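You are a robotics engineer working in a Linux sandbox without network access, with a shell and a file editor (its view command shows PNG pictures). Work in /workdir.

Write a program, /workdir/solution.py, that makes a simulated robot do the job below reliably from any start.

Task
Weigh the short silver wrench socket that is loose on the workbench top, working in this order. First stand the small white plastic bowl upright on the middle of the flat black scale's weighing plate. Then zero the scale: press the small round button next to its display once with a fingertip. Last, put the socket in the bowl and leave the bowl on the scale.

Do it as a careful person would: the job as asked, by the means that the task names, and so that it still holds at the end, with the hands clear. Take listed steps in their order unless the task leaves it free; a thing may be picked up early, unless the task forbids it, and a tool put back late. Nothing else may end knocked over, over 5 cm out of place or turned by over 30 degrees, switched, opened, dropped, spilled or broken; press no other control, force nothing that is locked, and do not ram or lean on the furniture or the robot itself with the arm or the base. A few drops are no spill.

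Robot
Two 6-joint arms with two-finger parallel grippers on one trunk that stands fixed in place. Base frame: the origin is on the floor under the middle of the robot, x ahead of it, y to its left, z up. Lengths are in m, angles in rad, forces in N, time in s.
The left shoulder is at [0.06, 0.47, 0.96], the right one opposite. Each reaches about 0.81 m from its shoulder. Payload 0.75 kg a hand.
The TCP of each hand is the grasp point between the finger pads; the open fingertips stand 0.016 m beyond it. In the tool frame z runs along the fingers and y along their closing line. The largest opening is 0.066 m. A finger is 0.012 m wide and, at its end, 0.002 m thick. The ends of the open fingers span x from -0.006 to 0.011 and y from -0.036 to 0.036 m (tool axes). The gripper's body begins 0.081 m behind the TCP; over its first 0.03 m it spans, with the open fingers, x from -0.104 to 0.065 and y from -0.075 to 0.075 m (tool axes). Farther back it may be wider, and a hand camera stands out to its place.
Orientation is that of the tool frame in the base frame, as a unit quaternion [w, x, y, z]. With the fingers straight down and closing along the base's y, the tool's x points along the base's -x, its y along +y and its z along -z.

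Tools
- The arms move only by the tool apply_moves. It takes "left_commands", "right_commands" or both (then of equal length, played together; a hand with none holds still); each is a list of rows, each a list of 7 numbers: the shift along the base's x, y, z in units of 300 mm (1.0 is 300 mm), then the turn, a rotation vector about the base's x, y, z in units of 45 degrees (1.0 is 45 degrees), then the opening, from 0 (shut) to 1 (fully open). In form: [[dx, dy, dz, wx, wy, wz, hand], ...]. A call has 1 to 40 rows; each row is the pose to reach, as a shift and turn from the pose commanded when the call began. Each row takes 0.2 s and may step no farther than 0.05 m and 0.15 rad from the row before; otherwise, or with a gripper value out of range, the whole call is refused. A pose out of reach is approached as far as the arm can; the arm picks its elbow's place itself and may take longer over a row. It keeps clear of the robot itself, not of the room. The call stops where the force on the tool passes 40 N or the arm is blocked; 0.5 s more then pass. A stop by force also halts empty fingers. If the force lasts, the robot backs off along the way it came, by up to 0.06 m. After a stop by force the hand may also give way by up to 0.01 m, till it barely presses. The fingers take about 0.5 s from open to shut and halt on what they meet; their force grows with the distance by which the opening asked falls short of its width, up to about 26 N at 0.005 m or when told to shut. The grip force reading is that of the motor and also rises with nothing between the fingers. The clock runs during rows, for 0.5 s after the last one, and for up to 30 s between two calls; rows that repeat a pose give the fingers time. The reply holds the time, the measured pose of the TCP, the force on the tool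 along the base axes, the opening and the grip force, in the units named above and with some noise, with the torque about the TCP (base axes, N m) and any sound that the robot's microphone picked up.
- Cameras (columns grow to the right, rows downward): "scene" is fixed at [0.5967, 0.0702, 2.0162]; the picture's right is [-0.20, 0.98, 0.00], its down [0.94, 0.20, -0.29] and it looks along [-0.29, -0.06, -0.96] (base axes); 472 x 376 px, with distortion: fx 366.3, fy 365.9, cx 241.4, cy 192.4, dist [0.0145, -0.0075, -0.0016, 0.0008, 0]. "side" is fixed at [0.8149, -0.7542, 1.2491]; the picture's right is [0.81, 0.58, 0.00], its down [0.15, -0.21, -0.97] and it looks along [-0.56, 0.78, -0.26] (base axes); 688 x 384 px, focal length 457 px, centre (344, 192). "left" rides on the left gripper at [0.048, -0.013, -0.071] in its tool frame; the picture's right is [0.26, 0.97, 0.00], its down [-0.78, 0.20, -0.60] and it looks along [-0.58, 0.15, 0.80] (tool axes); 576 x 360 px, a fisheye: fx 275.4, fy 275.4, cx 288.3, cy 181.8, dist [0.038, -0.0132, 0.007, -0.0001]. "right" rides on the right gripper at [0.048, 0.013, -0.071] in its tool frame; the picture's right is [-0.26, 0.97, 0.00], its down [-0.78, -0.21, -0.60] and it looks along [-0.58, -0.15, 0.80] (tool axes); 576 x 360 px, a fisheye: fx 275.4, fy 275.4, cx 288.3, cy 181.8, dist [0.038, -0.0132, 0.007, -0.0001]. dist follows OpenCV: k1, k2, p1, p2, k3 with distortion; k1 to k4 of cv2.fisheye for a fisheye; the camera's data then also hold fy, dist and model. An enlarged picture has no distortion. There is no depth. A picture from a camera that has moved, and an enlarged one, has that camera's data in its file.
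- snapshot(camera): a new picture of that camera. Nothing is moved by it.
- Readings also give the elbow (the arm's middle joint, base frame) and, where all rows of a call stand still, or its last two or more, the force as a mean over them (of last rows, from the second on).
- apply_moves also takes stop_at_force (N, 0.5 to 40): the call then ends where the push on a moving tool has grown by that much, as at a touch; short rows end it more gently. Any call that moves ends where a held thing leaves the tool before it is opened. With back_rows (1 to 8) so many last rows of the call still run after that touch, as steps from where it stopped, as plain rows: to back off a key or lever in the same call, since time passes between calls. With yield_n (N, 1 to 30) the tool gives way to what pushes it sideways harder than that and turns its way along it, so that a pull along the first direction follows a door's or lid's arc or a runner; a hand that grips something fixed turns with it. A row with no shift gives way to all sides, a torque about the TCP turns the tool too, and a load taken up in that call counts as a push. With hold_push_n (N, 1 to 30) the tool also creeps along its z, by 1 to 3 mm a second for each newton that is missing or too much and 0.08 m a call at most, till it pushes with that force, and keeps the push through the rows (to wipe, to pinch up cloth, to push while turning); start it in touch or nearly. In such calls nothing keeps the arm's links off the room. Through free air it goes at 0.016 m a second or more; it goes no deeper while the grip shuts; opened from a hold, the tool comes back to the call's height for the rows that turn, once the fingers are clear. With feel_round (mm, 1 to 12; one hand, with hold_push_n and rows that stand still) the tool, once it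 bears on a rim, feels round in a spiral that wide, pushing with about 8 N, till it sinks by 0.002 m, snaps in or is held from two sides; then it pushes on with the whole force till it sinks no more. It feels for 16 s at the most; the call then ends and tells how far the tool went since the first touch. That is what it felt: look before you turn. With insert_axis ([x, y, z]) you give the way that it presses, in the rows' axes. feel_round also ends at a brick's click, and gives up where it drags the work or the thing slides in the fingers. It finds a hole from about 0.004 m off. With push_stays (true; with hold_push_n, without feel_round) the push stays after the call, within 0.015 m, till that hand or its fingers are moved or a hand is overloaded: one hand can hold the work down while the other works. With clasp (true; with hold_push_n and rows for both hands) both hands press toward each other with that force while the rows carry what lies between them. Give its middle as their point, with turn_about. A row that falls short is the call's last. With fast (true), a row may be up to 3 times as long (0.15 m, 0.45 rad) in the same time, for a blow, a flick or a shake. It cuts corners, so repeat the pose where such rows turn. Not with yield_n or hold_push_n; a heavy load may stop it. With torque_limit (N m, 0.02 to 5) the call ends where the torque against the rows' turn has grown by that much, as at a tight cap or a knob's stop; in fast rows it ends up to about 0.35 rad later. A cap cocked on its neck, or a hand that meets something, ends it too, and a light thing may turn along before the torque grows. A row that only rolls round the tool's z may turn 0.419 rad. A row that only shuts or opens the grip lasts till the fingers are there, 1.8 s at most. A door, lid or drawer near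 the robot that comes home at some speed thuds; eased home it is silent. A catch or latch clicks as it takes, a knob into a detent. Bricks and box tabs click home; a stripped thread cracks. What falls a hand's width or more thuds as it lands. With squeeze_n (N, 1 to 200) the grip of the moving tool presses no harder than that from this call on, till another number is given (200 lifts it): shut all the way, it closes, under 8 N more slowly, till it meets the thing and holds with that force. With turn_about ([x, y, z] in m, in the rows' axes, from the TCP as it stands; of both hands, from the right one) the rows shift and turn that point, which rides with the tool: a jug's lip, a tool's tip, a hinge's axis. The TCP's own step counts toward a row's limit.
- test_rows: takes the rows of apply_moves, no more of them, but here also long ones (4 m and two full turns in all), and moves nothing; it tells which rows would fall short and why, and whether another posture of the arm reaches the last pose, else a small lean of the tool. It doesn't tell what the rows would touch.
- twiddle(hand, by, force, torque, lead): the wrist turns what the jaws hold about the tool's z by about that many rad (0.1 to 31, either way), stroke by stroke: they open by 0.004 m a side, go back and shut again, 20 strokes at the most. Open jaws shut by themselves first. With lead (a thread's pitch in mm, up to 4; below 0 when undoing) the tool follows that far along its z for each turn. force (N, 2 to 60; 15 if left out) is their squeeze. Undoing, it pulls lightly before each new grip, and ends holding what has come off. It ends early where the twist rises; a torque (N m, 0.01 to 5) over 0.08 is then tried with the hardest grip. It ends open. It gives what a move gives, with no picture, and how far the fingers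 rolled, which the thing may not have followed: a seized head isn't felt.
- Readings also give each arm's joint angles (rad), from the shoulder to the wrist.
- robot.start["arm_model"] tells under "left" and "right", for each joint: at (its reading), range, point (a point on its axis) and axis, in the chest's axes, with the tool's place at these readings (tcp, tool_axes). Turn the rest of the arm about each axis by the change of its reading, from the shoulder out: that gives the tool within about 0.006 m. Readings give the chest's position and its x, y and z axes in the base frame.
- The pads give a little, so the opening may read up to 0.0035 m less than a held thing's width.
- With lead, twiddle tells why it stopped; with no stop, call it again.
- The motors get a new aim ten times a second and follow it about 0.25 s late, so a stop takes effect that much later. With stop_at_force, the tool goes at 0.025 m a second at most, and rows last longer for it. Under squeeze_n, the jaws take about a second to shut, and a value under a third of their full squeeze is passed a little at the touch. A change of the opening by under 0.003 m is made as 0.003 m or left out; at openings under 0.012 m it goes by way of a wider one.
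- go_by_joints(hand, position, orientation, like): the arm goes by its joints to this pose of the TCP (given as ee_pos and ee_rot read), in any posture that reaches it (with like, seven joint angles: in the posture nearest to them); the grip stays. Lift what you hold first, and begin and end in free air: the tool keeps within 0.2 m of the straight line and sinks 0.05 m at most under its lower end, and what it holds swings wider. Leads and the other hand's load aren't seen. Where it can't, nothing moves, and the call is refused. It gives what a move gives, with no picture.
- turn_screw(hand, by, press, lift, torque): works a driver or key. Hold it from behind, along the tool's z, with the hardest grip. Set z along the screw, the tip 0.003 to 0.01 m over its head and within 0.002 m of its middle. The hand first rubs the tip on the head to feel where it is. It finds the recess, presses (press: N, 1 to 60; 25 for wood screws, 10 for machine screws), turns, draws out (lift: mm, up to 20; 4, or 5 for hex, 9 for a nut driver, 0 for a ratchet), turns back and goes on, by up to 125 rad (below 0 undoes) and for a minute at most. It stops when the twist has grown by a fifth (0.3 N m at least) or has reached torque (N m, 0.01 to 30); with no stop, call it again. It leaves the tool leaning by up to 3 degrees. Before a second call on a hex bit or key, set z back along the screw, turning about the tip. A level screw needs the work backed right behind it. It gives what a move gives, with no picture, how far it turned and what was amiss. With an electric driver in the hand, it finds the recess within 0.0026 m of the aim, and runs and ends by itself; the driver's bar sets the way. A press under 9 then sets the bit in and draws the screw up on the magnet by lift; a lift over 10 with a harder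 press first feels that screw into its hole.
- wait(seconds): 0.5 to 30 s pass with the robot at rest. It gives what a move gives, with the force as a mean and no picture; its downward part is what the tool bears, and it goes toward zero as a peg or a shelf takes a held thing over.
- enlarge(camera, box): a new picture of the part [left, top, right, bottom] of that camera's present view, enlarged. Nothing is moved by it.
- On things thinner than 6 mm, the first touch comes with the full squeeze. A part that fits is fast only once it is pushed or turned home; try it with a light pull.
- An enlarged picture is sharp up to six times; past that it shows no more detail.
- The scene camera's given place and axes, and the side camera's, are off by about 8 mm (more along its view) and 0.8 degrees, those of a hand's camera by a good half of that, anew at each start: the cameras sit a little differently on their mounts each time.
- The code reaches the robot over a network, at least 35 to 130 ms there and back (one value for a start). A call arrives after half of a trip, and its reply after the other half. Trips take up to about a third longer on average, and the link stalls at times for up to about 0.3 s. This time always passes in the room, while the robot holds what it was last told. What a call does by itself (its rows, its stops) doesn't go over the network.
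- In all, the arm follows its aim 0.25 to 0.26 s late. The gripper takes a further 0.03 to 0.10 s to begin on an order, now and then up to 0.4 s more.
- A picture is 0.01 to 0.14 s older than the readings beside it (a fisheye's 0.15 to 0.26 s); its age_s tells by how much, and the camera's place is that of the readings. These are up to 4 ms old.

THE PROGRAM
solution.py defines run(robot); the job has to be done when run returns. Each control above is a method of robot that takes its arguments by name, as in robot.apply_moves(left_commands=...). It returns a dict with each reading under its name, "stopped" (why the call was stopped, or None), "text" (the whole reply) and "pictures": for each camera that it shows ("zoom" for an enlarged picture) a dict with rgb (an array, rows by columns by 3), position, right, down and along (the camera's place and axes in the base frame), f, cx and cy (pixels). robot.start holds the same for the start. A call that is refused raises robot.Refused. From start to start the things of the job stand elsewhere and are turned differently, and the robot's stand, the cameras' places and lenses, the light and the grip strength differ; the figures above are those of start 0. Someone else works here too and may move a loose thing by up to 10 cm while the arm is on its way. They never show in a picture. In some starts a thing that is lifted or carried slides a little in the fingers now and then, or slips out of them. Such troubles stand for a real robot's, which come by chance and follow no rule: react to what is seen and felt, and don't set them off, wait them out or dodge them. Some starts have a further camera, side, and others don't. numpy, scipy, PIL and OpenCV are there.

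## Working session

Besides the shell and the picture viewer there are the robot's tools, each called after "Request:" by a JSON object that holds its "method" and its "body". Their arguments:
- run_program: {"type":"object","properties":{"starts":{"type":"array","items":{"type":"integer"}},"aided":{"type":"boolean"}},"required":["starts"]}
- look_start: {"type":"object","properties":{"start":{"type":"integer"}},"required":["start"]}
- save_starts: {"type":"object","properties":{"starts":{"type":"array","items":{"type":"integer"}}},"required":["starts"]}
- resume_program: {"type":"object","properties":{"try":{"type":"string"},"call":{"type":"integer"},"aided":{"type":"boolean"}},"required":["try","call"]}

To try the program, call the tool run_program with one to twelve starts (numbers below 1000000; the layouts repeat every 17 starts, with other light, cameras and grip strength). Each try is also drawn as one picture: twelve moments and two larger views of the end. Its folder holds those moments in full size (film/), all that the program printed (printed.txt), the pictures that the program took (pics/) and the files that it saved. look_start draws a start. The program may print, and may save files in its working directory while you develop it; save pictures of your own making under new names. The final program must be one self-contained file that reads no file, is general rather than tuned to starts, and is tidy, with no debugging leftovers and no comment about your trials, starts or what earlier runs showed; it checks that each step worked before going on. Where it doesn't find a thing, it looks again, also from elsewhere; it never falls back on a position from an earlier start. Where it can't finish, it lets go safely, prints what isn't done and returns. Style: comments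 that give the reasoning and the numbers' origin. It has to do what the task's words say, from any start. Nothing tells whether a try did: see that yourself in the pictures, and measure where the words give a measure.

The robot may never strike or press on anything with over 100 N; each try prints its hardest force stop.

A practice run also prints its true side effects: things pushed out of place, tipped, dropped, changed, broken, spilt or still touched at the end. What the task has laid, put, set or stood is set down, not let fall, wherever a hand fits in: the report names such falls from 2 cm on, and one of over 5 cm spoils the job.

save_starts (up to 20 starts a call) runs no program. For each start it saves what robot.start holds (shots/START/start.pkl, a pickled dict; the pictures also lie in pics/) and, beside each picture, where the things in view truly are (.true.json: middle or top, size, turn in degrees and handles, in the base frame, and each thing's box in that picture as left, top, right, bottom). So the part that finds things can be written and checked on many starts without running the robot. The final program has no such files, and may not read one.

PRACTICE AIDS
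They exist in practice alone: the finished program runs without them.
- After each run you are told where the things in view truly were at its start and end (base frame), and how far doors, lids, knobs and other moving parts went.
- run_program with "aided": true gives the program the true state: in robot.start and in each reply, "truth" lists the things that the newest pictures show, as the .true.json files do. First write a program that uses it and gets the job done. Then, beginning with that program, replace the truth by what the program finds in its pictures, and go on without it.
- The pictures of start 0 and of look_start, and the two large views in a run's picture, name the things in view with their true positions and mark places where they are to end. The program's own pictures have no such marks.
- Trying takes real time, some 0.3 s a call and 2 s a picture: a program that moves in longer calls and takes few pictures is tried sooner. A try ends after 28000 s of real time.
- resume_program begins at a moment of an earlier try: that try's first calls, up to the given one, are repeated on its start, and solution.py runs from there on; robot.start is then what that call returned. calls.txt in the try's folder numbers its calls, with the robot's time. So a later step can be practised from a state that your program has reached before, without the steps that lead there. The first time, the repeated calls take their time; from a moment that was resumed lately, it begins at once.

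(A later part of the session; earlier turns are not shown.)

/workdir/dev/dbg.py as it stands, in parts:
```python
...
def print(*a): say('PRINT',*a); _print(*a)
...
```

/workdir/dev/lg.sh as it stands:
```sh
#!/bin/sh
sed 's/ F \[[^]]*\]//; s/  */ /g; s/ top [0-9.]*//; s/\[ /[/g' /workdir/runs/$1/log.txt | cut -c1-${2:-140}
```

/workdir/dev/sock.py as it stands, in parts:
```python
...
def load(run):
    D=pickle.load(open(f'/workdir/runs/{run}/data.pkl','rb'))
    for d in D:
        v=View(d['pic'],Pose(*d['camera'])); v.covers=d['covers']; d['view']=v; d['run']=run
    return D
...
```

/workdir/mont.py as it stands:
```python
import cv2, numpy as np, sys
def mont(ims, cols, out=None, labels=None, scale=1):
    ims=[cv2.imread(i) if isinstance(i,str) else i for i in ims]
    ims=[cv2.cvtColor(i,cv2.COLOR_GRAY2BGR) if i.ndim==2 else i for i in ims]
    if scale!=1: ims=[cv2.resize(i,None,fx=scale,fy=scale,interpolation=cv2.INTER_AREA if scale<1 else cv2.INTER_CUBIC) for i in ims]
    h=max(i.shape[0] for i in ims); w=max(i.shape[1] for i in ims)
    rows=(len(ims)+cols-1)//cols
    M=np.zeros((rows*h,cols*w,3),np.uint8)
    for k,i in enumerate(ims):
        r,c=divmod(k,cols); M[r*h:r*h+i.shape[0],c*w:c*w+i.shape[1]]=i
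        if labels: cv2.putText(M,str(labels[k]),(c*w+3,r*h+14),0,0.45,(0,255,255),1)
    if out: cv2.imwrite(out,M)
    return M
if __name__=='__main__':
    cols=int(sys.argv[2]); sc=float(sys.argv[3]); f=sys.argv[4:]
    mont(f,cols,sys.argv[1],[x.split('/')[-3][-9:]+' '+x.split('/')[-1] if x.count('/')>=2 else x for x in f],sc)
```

View /workdir/m.png

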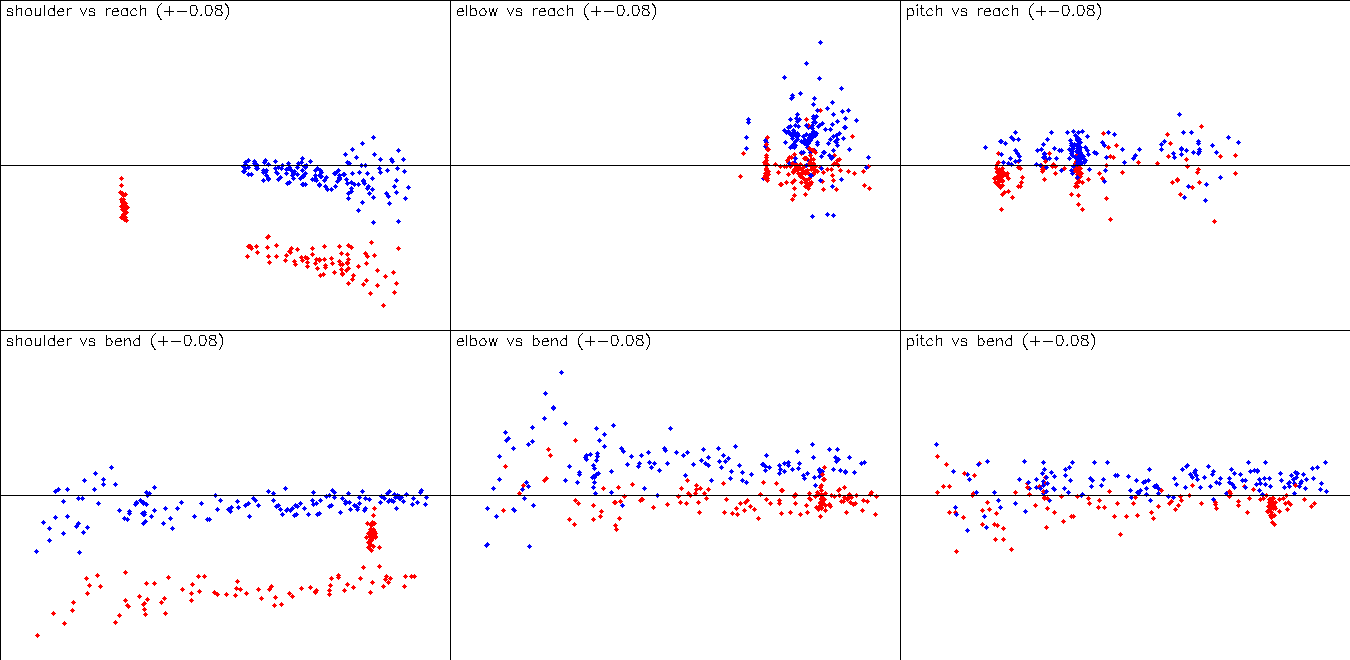

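```bash
cd /workdir/dev; ./lg.sh 012_start13 | sed -n '9,72p' | grep -v adjust; python - <<'E'
import pickle
V,L=pickle.load(open('/workdir/runs/012_start13/views.pkl','rb'))
for p in V:
    t=p['truth']
    if 28<p['call']<60: print(p['call'],t['plastic bowl']['centre'],t['plastic bowl']['yaw'],t['parts scale']['centre'],end=' | ')
E
```

```text
 8.0 find scale [517. -5.1 904.8]
 8.0 locate#10 bowl scene OK seen 1.00 match 1.00 -guess [2.7 2.7 15.1] tilt 0.0 -true [-3. 8. 1.8] 0
 8.0 find bowl [542.2 172.7 962.8]
 8.0 off centre False [7.2 177.6]
 8.0 plan carry the bowl to the plate [0.5566, 'left', 0.0] 0.0s
 15.4 move#11 l to [466.6 212.3 1037.7] lean 16 bend 1.18 err [1.8 -0.4 -5.5] w 0.0661
 16.6 locate#13 bowl hand OK seen 0.89 match 0.96 -guess [3.6 -4.1 15.4] tilt 0.5 -true [-0.2 1.7 2.1] 0
 16.6 locate#14 bowl scene OK seen 0.72 match 1.00 -guess [0.9 2.2 15. ] tilt 0.1 -true [-2.9 7.9 1.8] 0
 16.6 plan carry the bowl to the plate [2.5846, 'left', 0.0] 0.0s
 20.3 move#15 l to [474.8 208.3 994.9] lean 25 bend 1.24 err [-1.9 -0.5 -3.8] w 0.0549
 21.4 locate#17 bowl hand OK seen 0.86 match 0.96 -guess [-0.5 -1.3 0.1] tilt 0.7 -true [-4.3 4.4 -13.1] 0
 23.8 move#18 l to [491.9 210.6 958.8] lean 25 bend 1.28 err [0.5 -0.6 3.2] w 0.0549
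 24.8 settle [0.8 0.5 -1.2]
 26.1 grip 0.0 0.0017
 27.9 move#21 l to [493.6 211.3 982.5] lean 25 bend 1.21 err [2.2 -0.6 2.3] w 0.0017
 29.1 locate#23 bowl hand OK seen 0.47 match 0.98 -guess [-8.2 -5.5 -1.5] tilt 1.6 -true [-3.8 5.3 -14.2] 1
 32.2 move#24 l to [499.7 54.1 999.1] lean 24 bend 0.35 err [1.3 -0.4 -0.1] w 0.0017
 33.4 locate#26 bowl hand OK seen 0.47 match 0.98 -guess [-1.3 1. 1.6] tilt 1.2 -true [-3.7 6.4 -12.2] 1
 33.4 locate#27 bowl scene OK seen 0.61 match 1.00 -guess [3.4 3.8 14.7] tilt 1.2 -true [-0.3 10.2 2.5] 1
 33.4 locate#27 scale scene NONE seen 0.31 match 0.90 -guess [0.2 3. 10.7] tilt 0.3 -true [-2.9 7.9 -2.5] 0
 33.4 aim shift [-1.2 4.2 -15.7]
 35.5 move#28 l to [504.1 49.1 982.8] lean 25 bend 0.43 err [-3.1 2.8 -6.5] w 0.0017
 37.7 settle [0.8 -0.2 0.6]
 39.3 move#31 l to [506.7 46.1 972.8] lean 25 bend 0.43 err [0.4 -0.6 3.1] w 0.0017
 41.4 grip 0.03 0.0297
 43.6 move#33 l to [481.7 48.3 1030.2] lean 25 bend 0.33 err [2.6 -1.2 -2.5] w 0.0297
 51.0 move#35 l to [258.8 474.3 1144.3] lean 1 bend 1.48 err [-6.5 -0.9 3. ] w 0.0658
 51.0 locate#36 scale scene OK seen 1.00 match 0.90 -guess [-0.3 -0.5 -1.9] tilt 1.5 -true [-3.3 4.4 -15.1] 0
 51.0 find scale [516.9 -5. 904.8]
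 51.0 locate#37 bowl scene OK seen 1.00 match 1.00 -guess [2.5 2. 14.6] tilt 0.1 -true [-0.5 10.1 1.4] 0
 51.0 find bowl [536.6 -7.7 980.8]
 51.0 off centre True [1.7 -2.9]
 51.0 locate#38 scale scene OK seen 1.00 match 0.90 -guess [-0.1 -0.4 -1.5] tilt 1.5 -true [-3.2 4.5 -14.7] 0
 51.0 find scale [516.9 -5. 904.8]
 51.0 locate#39 bowl scene OK seen 1.00 match 1.00 -guess [0.9 4.7 14.6] tilt 0.1 -true [-0.5 10. 1.4] 0
 51.0 find bowl [536.6 -7.7 980.8]
 51.0 off centre True [1.7 -2.9]
 51.0 plan reach the button [0.2563, 'right'] 0.1s
 56.9 move#40 r to [433.5 -62.3 983.9] lean 5 bend 0.59 err [2.4 0.1 -6.9] w 0.0000
 58.0 locate#42 scale hand OK seen 0.63 match 0.95 -guess [3.1 -13.3 11.1] tilt 1.8 -true [-0. -8.3 -2.1] 0
 59.5 move#43 r to [434.2 -61.6 953.9] lean 5 bend 0.65 err [-2.1 1.2 -4.9] w 0.0000
 60.6 locate#45 scale hand OK seen 0.64 match 0.90 -guess [-0.2 0.3 -0.4] tilt 0.4 -true [-3.3 5.3 -13.7] 0
 62.8 move#46 r to [434.2 -61.6 930.9] lean 5 bend 0.72 err [-0.8 -0.9 -0.2] w 0.0000
 62.8 settle [-0.8 -0.9 -0.2]
 64.5 move#47 r to [434.2 -61.6 918.9] lean 5 bend 0.76 err [0.3 0.7 4. ] w 0.0000
 66.5 move#48 r to [434.2 -61.6 953.9] lean 5 bend 0.64 err [0.4 -2.2 -5.5] w 0.0000
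 67.6 locate#50 scale hand OK seen 0.64 match 0.92 -guess [-0. -0. 0.3] tilt 0.2 -true [-3.1 5. -12.9] 0
 67.6 zero? True
 69.7 move#51 r to [427.8 -70.8 988.8] lean 4 bend 0.59 err [1.1 -0.4 4.2] w 0.0000
 74.5 move#52 r to [256.1 -458.9 1146.1] lean 2 bend 1.48 err [-6.3 -1.1 9.3] w 0.0661
 74.5 zero? True
 74.5 locate#54 scale scene OK seen 1.00 match 0.83 -guess [-0.3 -0.4 -1. ] tilt 1.4 -true [-3.4 4.6 -14.2] 0
 74.5 find scale [516.7 -5.1 904.8]
 74.5 locate#55 bowl scene OK seen 1.00 match 0.99 -guess [-22.5 6.6 14.8] tilt 0.2 -true [-0.9 9.9 1.5] 0
 74.5 find bowl [512.9 -5.9 980.8]
 74.5 off centre False [-21.8 -1. ]
 74.5 plan carry the bowl to the plate [0.5502, 'right', 0.0] 0.0s
 79.9 move#56 r to [457.4 -70.6 1055.7] lean 16 bend 0.45 err [-1.3 3.1 -14.4] w 0.0661
 81.0 locate#58 bowl hand OK seen 0.53 match 1.00 -guess [-2.7 0.5 -0.8] tilt 1.3 -true [-4.8 5.6 -14. ] 0
36 [0.538, -0.013, 0.956] -113.0 [0.52, -0.01, 0.909] | 37 [0.538, -0.013, 0.956] -113.0 [0.52, -0.01, 0.909] | 38 [0.538, -0.013, 0.956] -113.0 [0.52, -0.01, 0.909] | 39 [0.538, -0.013, 0.956] -113.0 [0.52, -0.01, 0.909] | 42 [0.508, -0.013, 0.956] -113.0 [0.52, -0.01, 0.909] | 45 [0.508, -0.013, 0.956] -113.0 [0.52, -0.01, 0.909] | 50 [0.515, -0.011, 0.956] -110.0 [0.52, -0.01, 0.909] | 53 [0.515, -0.011, 0.956] -110.0 [0.52, -0.01, 0.909] | 54 [0.515, -0.011, 0.956] -110.0 [0.52, -0.01, 0.909] | 55 [0.515, -0.011, 0.956] -110.0 [0.52, -0.01, 0.909] | 58 [0.515, -0.011, 0.956] -110.0 [0.52, -0.01, 0.909] | 59 [0.515, -0.011, 0.956] -110.0 [0.52, -0.01, 0.909] | 
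```

```bash
cd /workdir/dev; cat >> an_lag.py <<'E'
span=lambda q:0.60586*np.cos(q[2]/2)
for run,side,cmd,read,way,d,load in rows:
    if read[2]<0.5: print(run,side[0],'bend %.2f'%read[2],'way',way[1:3],'moved',d[1:3],'lag',(read-cmd)[[1,2,4]],'elev %.4f span %.1f'%((read-cmd)[1]-(read-cmd)[2]/2,1e3*(span(read)-span(cmd))))
E
python an_lag.py | tail -42; python - <<'E'
import pickle,sys
sys.path.insert(0,'/workdir')
from mont import mont
ims=[]
for s in (3,4,5,13,16):
    V,L=pickle.load(open(f'/workdir/runs/012_start{s}/views.pkl','rb')); ims+=[V[-1]['rgb'][:,:,::-1],V[-2]['rgb'][:,:,::-1]]
mont(ims[::2]+ims[1::2],5,'/workdir/m.png',[3,4,5,13,16]*2,0.6)
E
```

```text
012_start13 r bend 0.40 way [1. 1.] moved [0.0108 0.0064] lag [-0.0443  0.0189 -0.0062] elev -0.0538 span -1.1
012_start13 r bend 0.20 way [-1. -1.] moved [-0.0076 -0.2056] lag [-0.022   0.0186 -0.0086] elev -0.0313 span -0.5
012_start13 r bend 0.31 way [-1. -1.] moved [-0.222  -0.6184] lag [-0.0019  0.0244  0.0029] elev -0.0141 span -1.1
012_start13 r bend 0.34 way [-1. -1.] moved [-0.1124  0.0249] lag [ 0.0072  0.034  -0.0106] elev -0.0098 span -1.7
012_start13 r bend 0.33 way [-1. -1.] moved [-0.0177 -0.0079] lag [-0.0015  0.0261 -0.0074] elev -0.0145 span -1.3
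012_start13 r bend 0.35 way [ 1. -1.] moved [0.0055 0.0161] lag [-0.0406  0.044  -0.0158] elev -0.0626 span -2.2
012_start13 r bend 0.36 way [ 1. -1.] moved [0.1622 0.0088] lag [-0.0437  0.0256 -0.0068] elev -0.0565 span -1.3
012_start16 l bend 0.22 way [-1. -1.] moved [-0.6642 -1.1939] lag [ 0.0017  0.0303 -0.0083] elev -0.0134 span -0.9
012_start16 l bend 0.15 way [-1. -1.] moved [-0.0655 -0.0757] lag [-0.0272 -0.0245  0.0244] elev -0.0149 span 0.6
012_start16 r bend 0.25 way [-1. -1.] moved [-0.3644 -0.8495] lag [-0.0188 -0.0068  0.0199] elev -0.0154 span 0.3
012_start16 r bend 0.27 way [-1. -1.] moved [-0.1015  0.0183] lag [ 0.0026  0.041  -0.0172] elev -0.0179 span -1.6
012_start16 r bend 0.25 way [-1. -1.] moved [-0.0272 -0.0185] lag [-0.0031  0.0225 -0.0111] elev -0.0144 span -0.8
012_start16 r bend 0.23 way [ 1. -1.] moved [-0.0021 -0.0255] lag [-0.047   0.0263 -0.0094] elev -0.0601 span -0.9
012_start16 r bend 0.15 way [ 1. -1.] moved [ 0.1335 -0.0541] lag [-0.0681 -0.0241  0.0185] elev -0.0560 span 0.6
012_start3 l bend 0.20 way [-1. -1.] moved [-0.752  -1.3454] lag [-0.0161  0.0076  0.0043] elev -0.0199 span -0.2
012_start3 l bend 0.22 way [-1.  1.] moved [-0.0155  0.0273] lag [-0.011   0.0136 -0.0061] elev -0.0178 span -0.4
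012_start3 l bend 0.23 way [-1. -1.] moved [0.0013 0.0016] lag [-0.0047  0.0572 -0.0334] elev -0.0333 span -1.7
012_start3 l bend 0.23 way [-1. -1.] moved [0.0078 0.0012] lag [ 0.0031  0.0584 -0.0274] elev -0.0261 span -1.7
012_start3 r bend 0.23 way [-1. -1.] moved [-0.0444 -0.3583] lag [0.0026 0.0272 0.0031] elev -0.0109 span -0.9
012_start3 r bend 0.27 way [-1. -1.] moved [-0.1003  0.0378] lag [-0.0104  0.0104  0.01  ] elev -0.0156 span -0.4
012_start3 r bend 0.28 way [1. 1.] moved [0.0001 0.0081] lag [-0.0592  0.0005  0.0074] elev -0.0595 span -0.0
012_start3 r bend 0.29 way [1. 1.] moved [0.0073 0.0127] lag [-0.0519  0.0046  0.0007] elev -0.0542 span -0.2
012_start3 r bend 0.26 way [ 1. -1.] moved [ 0.1586 -0.0217] lag [-0.0623 -0.0074  0.0102] elev -0.0585 span 0.3
012_start4 l bend 0.41 way [-1. -1.] moved [-0.0952 -0.1279] lag [ 0.0077  0.0422 -0.0216] elev -0.0134 span -2.5
012_start4 l bend 0.15 way [ 1. -1.] moved [-0.028 -0.224] lag [-0.0565 -0.0064  0.0014] elev -0.0533 span 0.2
012_start4 l bend 0.48 way [-1. -1.] moved [-0.0912 -0.0834] lag [-0.0074  0.0139  0.0074] elev -0.0144 span -1.0
012_start4 l bend 0.46 way [ 1. -1.] moved [ 0.0205 -0.0181] lag [-0.0618  0.0068  0.0014] elev -0.0652 span -0.5
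012_start4 l bend 0.33 way [-1. -1.] moved [ 0.2119 -0.1299] lag [ 0.0014  0.0325 -0.0141] elev -0.0148 span -1.5
012_start4 l bend 0.35 way [-1. -1.] moved [-0.1319  0.0186] lag [-0.0156 -0.0048  0.016 ] elev -0.0132 span 0.3
012_start4 l bend 0.38 way [-1.  1.] moved [0.0024 0.0299] lag [-0.0031  0.0071  0.0011] elev -0.0066 span -0.4
012_start4 l bend 0.39 way [-1.  1.] moved [-0.0005  0.0082] lag [-0.0036  0.0079 -0.0088] elev -0.0076 span -0.5
012_start4 l bend 0.39 way [ 1. -1.] moved [0.1767 0.003 ] lag [-0.039   0.0351 -0.0146] elev -0.0565 span -2.0
012_start5 l bend 0.38 way [-1. -1.] moved [-0.4958 -0.9409] lag [ 0.0028  0.0372 -0.0143] elev -0.0158 span -2.0
012_start5 l bend 0.17 way [-1. -1.] moved [-0.1176 -0.2051] lag [-0.0134  0.0033  0.0039] elev -0.0150 span -0.1
012_start5 l bend 0.21 way [1. 1.] moved [0.0081 0.0411] lag [-0.0574 -0.0075  0.0112] elev -0.0537 span 0.2
012_start5 l bend 0.19 way [ 1. -1.] moved [-0.0029 -0.0281] lag [-0.0684 -0.0104  0.0148] elev -0.0632 span 0.3
012_start5 l bend 0.48 way [1. 1.] moved [0.2026 0.2331] lag [-0.0582 -0.012   0.0038] elev -0.0522 span 0.9
012_start5 r bend 0.33 way [-1. -1.] moved [-0.1244 -0.5219] lag [-0.018  -0.0051  0.0145] elev -0.0154 span 0.3
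012_start5 r bend 0.31 way [-1. -1.] moved [-0.1767 -0.0201] lag [-0.0138  0.0043  0.0146] elev -0.0159 span -0.2
012_start5 r bend 0.31 way [-1. -1.] moved [-0.0055 -0.0075] lag [-0.0151  0.0063  0.0011] elev -0.0183 span -0.3
012_start5 r bend 0.30 way [-1. -1.] moved [-0.0032 -0.0098] lag [-0.0197 -0.0016  0.0096] elev -0.0189 span 0.1
012_start5 r bend 0.35 way [ 1. -1.] moved [0.1679 0.0142] lag [-0.0478  0.0166 -0.0035] elev -0.0561 span -0.9
```

View /workdir/m.png

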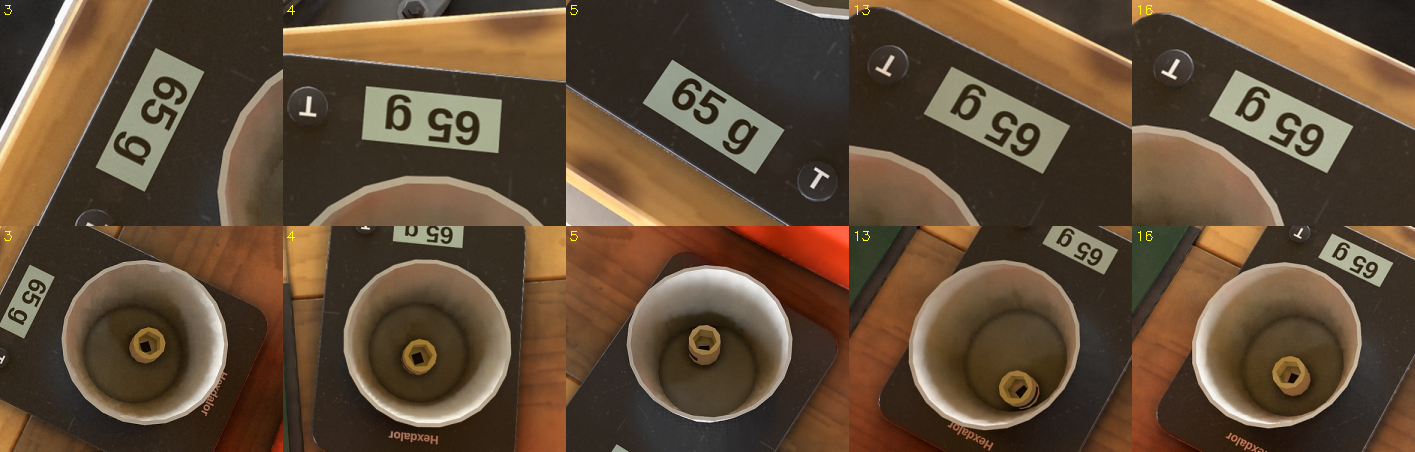

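```bash
cd /workdir/dev; wc -l p*.py dbg.py; cat p1_geom.py p2_arm.py
```

```text
  101 p1_geom.py
  175 p2_arm.py
  255 p3_vision.py
  186 p4_things.py
  244 p5_room.py
  418 p6_job.py
   79 dbg.py
 1458 total
import contextlib
import itertools
import re

import cv2
import numpy as np
from scipy import ndimage
from scipy.spatial import ConvexHull
from scipy.spatial.transform import Rotation

# ----------------------------------------------------------------------------- geometry

UP = np.array([0.0, 0.0, 1.0])
DOWN = np.diag([-1.0, 1.0, -1.0])   # fingers straight down, closing along the base's y


def unit(v):
    v = np.asarray(v, float)
    return v / np.maximum(np.linalg.norm(v, axis=-1, keepdims=True), 1e-12)


def rot(vector):
    return Rotation.from_rotvec(vector).as_matrix()


def rot_vector(matrix):
    return Rotation.from_matrix(matrix).as_rotvec()


def rot_x(a):
    c, s = np.cos(a), np.sin(a)
    return np.array([[1, 0, 0], [0, c, -s], [0, s, c]])


def rot_y(a):
    c, s = np.cos(a), np.sin(a)
    return np.array([[c, 0, s], [0, 1, 0], [-s, 0, c]])


def rot_z(a):
    c, s = np.cos(a), np.sin(a)
    return np.array([[c, -s, 0], [s, c, 0], [0, 0, 1]])


def align(a, b):
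    """The shortest turn that takes direction a to direction b."""
    axis = np.cross(unit(a), unit(b))
    return rot(unit(axis) * np.arctan2(np.linalg.norm(axis), unit(a) @ unit(b)))


def angle(a, b):
    return float(np.arccos(np.clip(unit(a) @ unit(b), -1, 1)))


def bearing(v):
    return float(np.arctan2(v[1], v[0]))


def flat(v):
    return float(np.hypot(v[0], v[1]))


def leaning(heading, lean, roll=0.0):
    """Fingers pointing down and, by `lean`, toward `heading`; then rolled about themselves."""
    return rot_z(heading) @ rot_y(-lean) @ DOWN @ rot_z(roll)


class Pose:
    """A place p and axes R (columns)."""

    def __init__(self, p, R=None):
        self.p = np.array(p, float)
        self.R = np.eye(3) if R is None else np.array(R, float)

    def __matmul__(self, other):
        return Pose(self.at(other.p), self.R @ other.R)

    def at(self, points):
        return np.asarray(points, float) @ self.R.T + self.p

    def local(self, points):
        return (np.asarray(points, float) - self.p) @ self.R

    def inverse(self):
        return Pose(-self.p @ self.R, self.R.T)

    def shifted(self, by):
        return Pose(self.p + by, self.R)

    def distance(self, other):
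        """In metres, a radian counting as 0.3 m: about the ratio of a row's two limits."""
        return max(np.linalg.norm(other.p - self.p), 0.3 * np.linalg.norm(rot_vector(other.R @ self.R.T)))

    def toward(self, other, share):
        turn = rot(share * rot_vector(other.R @ self.R.T))
        return Pose(self.p + share * (other.p - self.p), turn @ self.R)


class Trouble(Exception):
    """A step that cannot be done or did not work."""


# ----------------------------------------------------------------------------- the arms

FULL_OPENING = 0.066
EASY_SPAN = 0.58    # shoulder to wrist; the straight arm's is 0.606
ALONG_FOREARM = np.array([[0.0, 0, 1], [0, 1, 0], [-1, 0, 0]])  # tool axes with a straight wrist
# Half of each joint's dead band (rad; waist, shoulder, elbow, forearm, wrist pitch, wrist roll):
# friction holds a joint until its command is this far ahead. The shoulder's is worth over a
# centimetre at the tool, so every row is sent ahead by this much in the way the joint is to turn.
DEAD_BAND = np.array([0.002, 0.018, 0.009, 0.003, 0.005, 0.003])
SAG = np.array([0.0, -0.009, 0.008, 0.0, 0.0, 0.0])   # the bands' middles, under gravity


class Arm:
    """One arm. All poses given to it or taken from it are in the frame of the survey;
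    `shift` and `skew` hold how the hand truly lies against what its motors read."""

    def __init__(self, robot, side):
        self.robot, self.side = robot, side
        model = robot.start["arm_model"][side]
        joints = np.array(model["point"])
        self.shoulder = joints[1] + robot.start["chest position"]
        self.upper = np.linalg.norm(joints[3] - joints[1])
        self.fore = np.linalg.norm(joints[5] - joints[3])
        self.reach = np.linalg.norm(np.array(model["tcp"]) - joints[5])
        self.shift, self.skew = np.zeros(3), np.eye(3)
        self.sag, self.way = SAG.copy(), np.zeros(6)
        self.take(robot.start)
        self.command, self.anchored = self.read, False
        self.opening = self.width

    def take(self, reply):
        w, x, y, z = reply[self.side + "_ee_rot"]
        self.read = Pose(reply[self.side + "_ee_pos"], Rotation.from_quat([x, y, z, w]).as_matrix())
        self.width = reply[self.side + "_width"]
        self.force = np.array(reply[self.side + "_contact_force"])
        self.angles = [float(a) for a in reply[self.side + "_joint angles"]]

    @property
    def pose(self):
        return self.to_true(self.read)

    def to_true(self, read):
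        return Pose(read.p + self.shift, self.skew @ read.R)

    def to_read(self, pose):
        return Pose(pose.p - self.shift, self.skew.T @ pose.R)

    def inverse(self, read):
        """Waist, upper arm's elevation, elbow's bend and the three wrist angles (elbow up)."""
        wrist = read.p - self.reach * read.R[:, 2] - self.shoulder
        span = np.linalg.norm(wrist)
        waist = bearing(wrist)
        at_shoulder, at_wrist = (
            np.arccos(np.clip((a * a + span * span - b * b) / (2 * a * span), -1, 1))
            for a, b in ((self.upper, self.fore), (self.fore, self.upper)))
        rise, bend = np.arctan2(wrist[2], flat(wrist)) + at_shoulder, at_shoulder + at_wrist
        m = (rot_z(waist) @ rot_y(bend - rise)).T @ read.R @ ALONG_FOREARM.T
        return np.array([waist, rise, bend, np.arctan2(m[1, 0], -m[2, 0]),
                         np.arccos(np.clip(m[0, 0], -1, 1)), np.arctan2(m[0, 1], m[0, 2])])

    def forward(self, q):
        upper, fore = rot_z(q[0]) @ rot_y(-q[1]), rot_z(q[0]) @ rot_y(q[2] - q[1])
        R = fore @ rot_x(q[3]) @ rot_y(q[4]) @ rot_x(q[5]) @ ALONG_FOREARM
        return Pose(self.shoulder + self.upper * upper[:, 0] + self.fore * fore[:, 0]
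                    + self.reach * R[:, 2], R)

    def bent(self, read, bend):
        """Drawn toward the shoulder until the elbow is bent by at least so much."""
        wrist = read.p - self.reach * read.R[:, 2] - self.shoulder
        span = (self.upper + self.fore) * np.cos(bend / 2)
        return read.shifted(-unit(wrist) * max(0.0, np.linalg.norm(wrist) - span))

    def joints(self, pose):
        return self.inverse(self.bent(self.to_read(pose), 0.2))

    def wrist(self, pose):
        """The wrist's centre, from the shoulder."""
        read = self.to_read(pose)
        return read.p - self.reach * read.R[:, 2] - self.shoulder

    def reaches(self, pose, bend=0.35):
        """Within the joints' ranges with some room, and the elbow bent by at least so much."""
        q = self.inverse(self.to_read(pose))
        return bool(bend <= q[2] < 2.4 and abs(q[3]) < 1.6 and 0.25 < q[4] < 2.1
                    and abs(q[5]) < 2.8)

    def strain(self, pose):
        """A cost for planning: the last centimetres of reach and a twisted wrist are avoided."""
        q = self.joints(pose)
        return (20 * max(0.0, np.linalg.norm(self.wrist(pose)) - EASY_SPAN)
                + 0.3 * abs(q[3]) + 0.1 * abs(q[5]))

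    def above(self, pose, height):
        """That much higher, and drawn back as far as the reach asks."""
        wrist = self.wrist(pose)
        span = max(np.linalg.norm(wrist), EASY_SPAN)
        out = min(flat(wrist), np.sqrt(max(span ** 2 - (wrist[2] + height) ** 2, 0.01)))
        return pose.shifted(unit(wrist * [1, 1, 0]) * (out - flat(wrist)) + height * UP)

    def follow(self, path, touching=False):
        """Runs through joint values, a row each. In free air, what is left over at the end
        corrects the sag; in touch it is the thing's doing and teaches nothing."""
        first = turned = self.inverse(self.read)
        goals = []
        for q in path:
            moves = np.abs(q - turned) > 0.002
            self.way = np.where(moves, np.sign(q - turned), self.way)
            turned = np.where(moves, q, turned)
            goals.append(self.bent(self.forward(q - self.sag + self.way * DEAD_BAND), 0.1))
        self.send(goals)
        if not touching:
            now = self.inverse(self.read)
            lag = now - self.inverse(self.command)
            surprise = np.where((now - first) * self.way > 0.003,
                                lag - (self.sag - self.way * DEAD_BAND), 0.0)
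            self.sag = np.clip(self.sag + surprise, -0.08, 0.08)

    def send(self, goals):
        """Sends commanded poses as rows, in as many rows and calls as the limits need."""
        poses, last = [], self.command
        for goal in goals:
            parts = int(last.distance(goal) / 0.042) + 1
            poses += [last.toward(goal, (k + 1) / parts) for k in range(parts)]
            last = goal
        grip = float(np.clip(self.opening / FULL_OPENING, 0, 1))
        while poses:
            rows = []
            for pose in poses[:40]:
                turn = rot_vector(pose.R @ self.command.R.T)
                if np.linalg.norm(turn) > 2.4:
                    break
                rows.append([*((pose.p - self.command.p) / 0.3).tolist(),
                             *(turn / (np.pi / 4)).tolist(), grip])
            reply = self.robot.apply_moves(**{self.side + "_commands": rows})
            self.take(reply)
            if reply["stopped"]:
                self.command, self.way, self.anchored = self.read, np.zeros(6), False
                raise Trouble(f"the {self.side} arm was stopped: {reply['stopped']}")
            short = re.search(r"out of reach.*?row (\d+)", reply["text"])    # such a row is a call's last
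            done = int(short.group(1)) if short else len(rows)
            self.command, poses = poses[done - 1], poses[done:]
            self.anchored &= not short

    def anchor(self, pose):
        """Rows count from the commanded pose, which no reading tells; a goal given outright does."""
        goal = self.to_read(pose)
        x, y, z, w = Rotation.from_matrix(goal.R).as_quat().tolist()
        reply = self.robot.go_by_joints(hand=self.side, position=goal.p.tolist(),
                                        orientation=[w, x, y, z], like=self.angles)
        self.take(reply)
        self.anchored = not reply["stopped"]
        self.command, self.sag = goal if self.anchored else self.read, SAG.copy()

    def glide(self, poses, step, touching=False):
        """Along poses by about `step` metres a row, starting and ending gently."""
        gone = np.cumsum([0] + [a.distance(b) + 1e-9 for a, b in zip(poses, poses[1:])])
        t = np.linspace(0, 1, int(1.3 * gone[-1] / step) + 3)[1:]
        marks = gone[-1] * (t - 0.3 * np.sin(2 * np.pi * t) / (2 * np.pi))
        joints = np.array([self.joints(pose) for pose in poses])
        self.follow(np.column_stack([np.interp(marks, gone, q) for q in joints.T]), touching)

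    def line(self, goal, step=0.012, touching=False):
        start = self.pose
        self.glide([start.toward(goal, s) for s in np.linspace(0, 1, 9)], step, touching)

    def settle(self, goal, within=0.002):
        """Takes out what the friction has left of the way to a pose."""
        for _ in range(2):
            if np.linalg.norm(goal.p - self.pose.p) > within:
                self.follow([self.joints(goal)] * 2)

    def grip(self, opening):
        self.opening = opening
        self.send([self.command] * 2)
```

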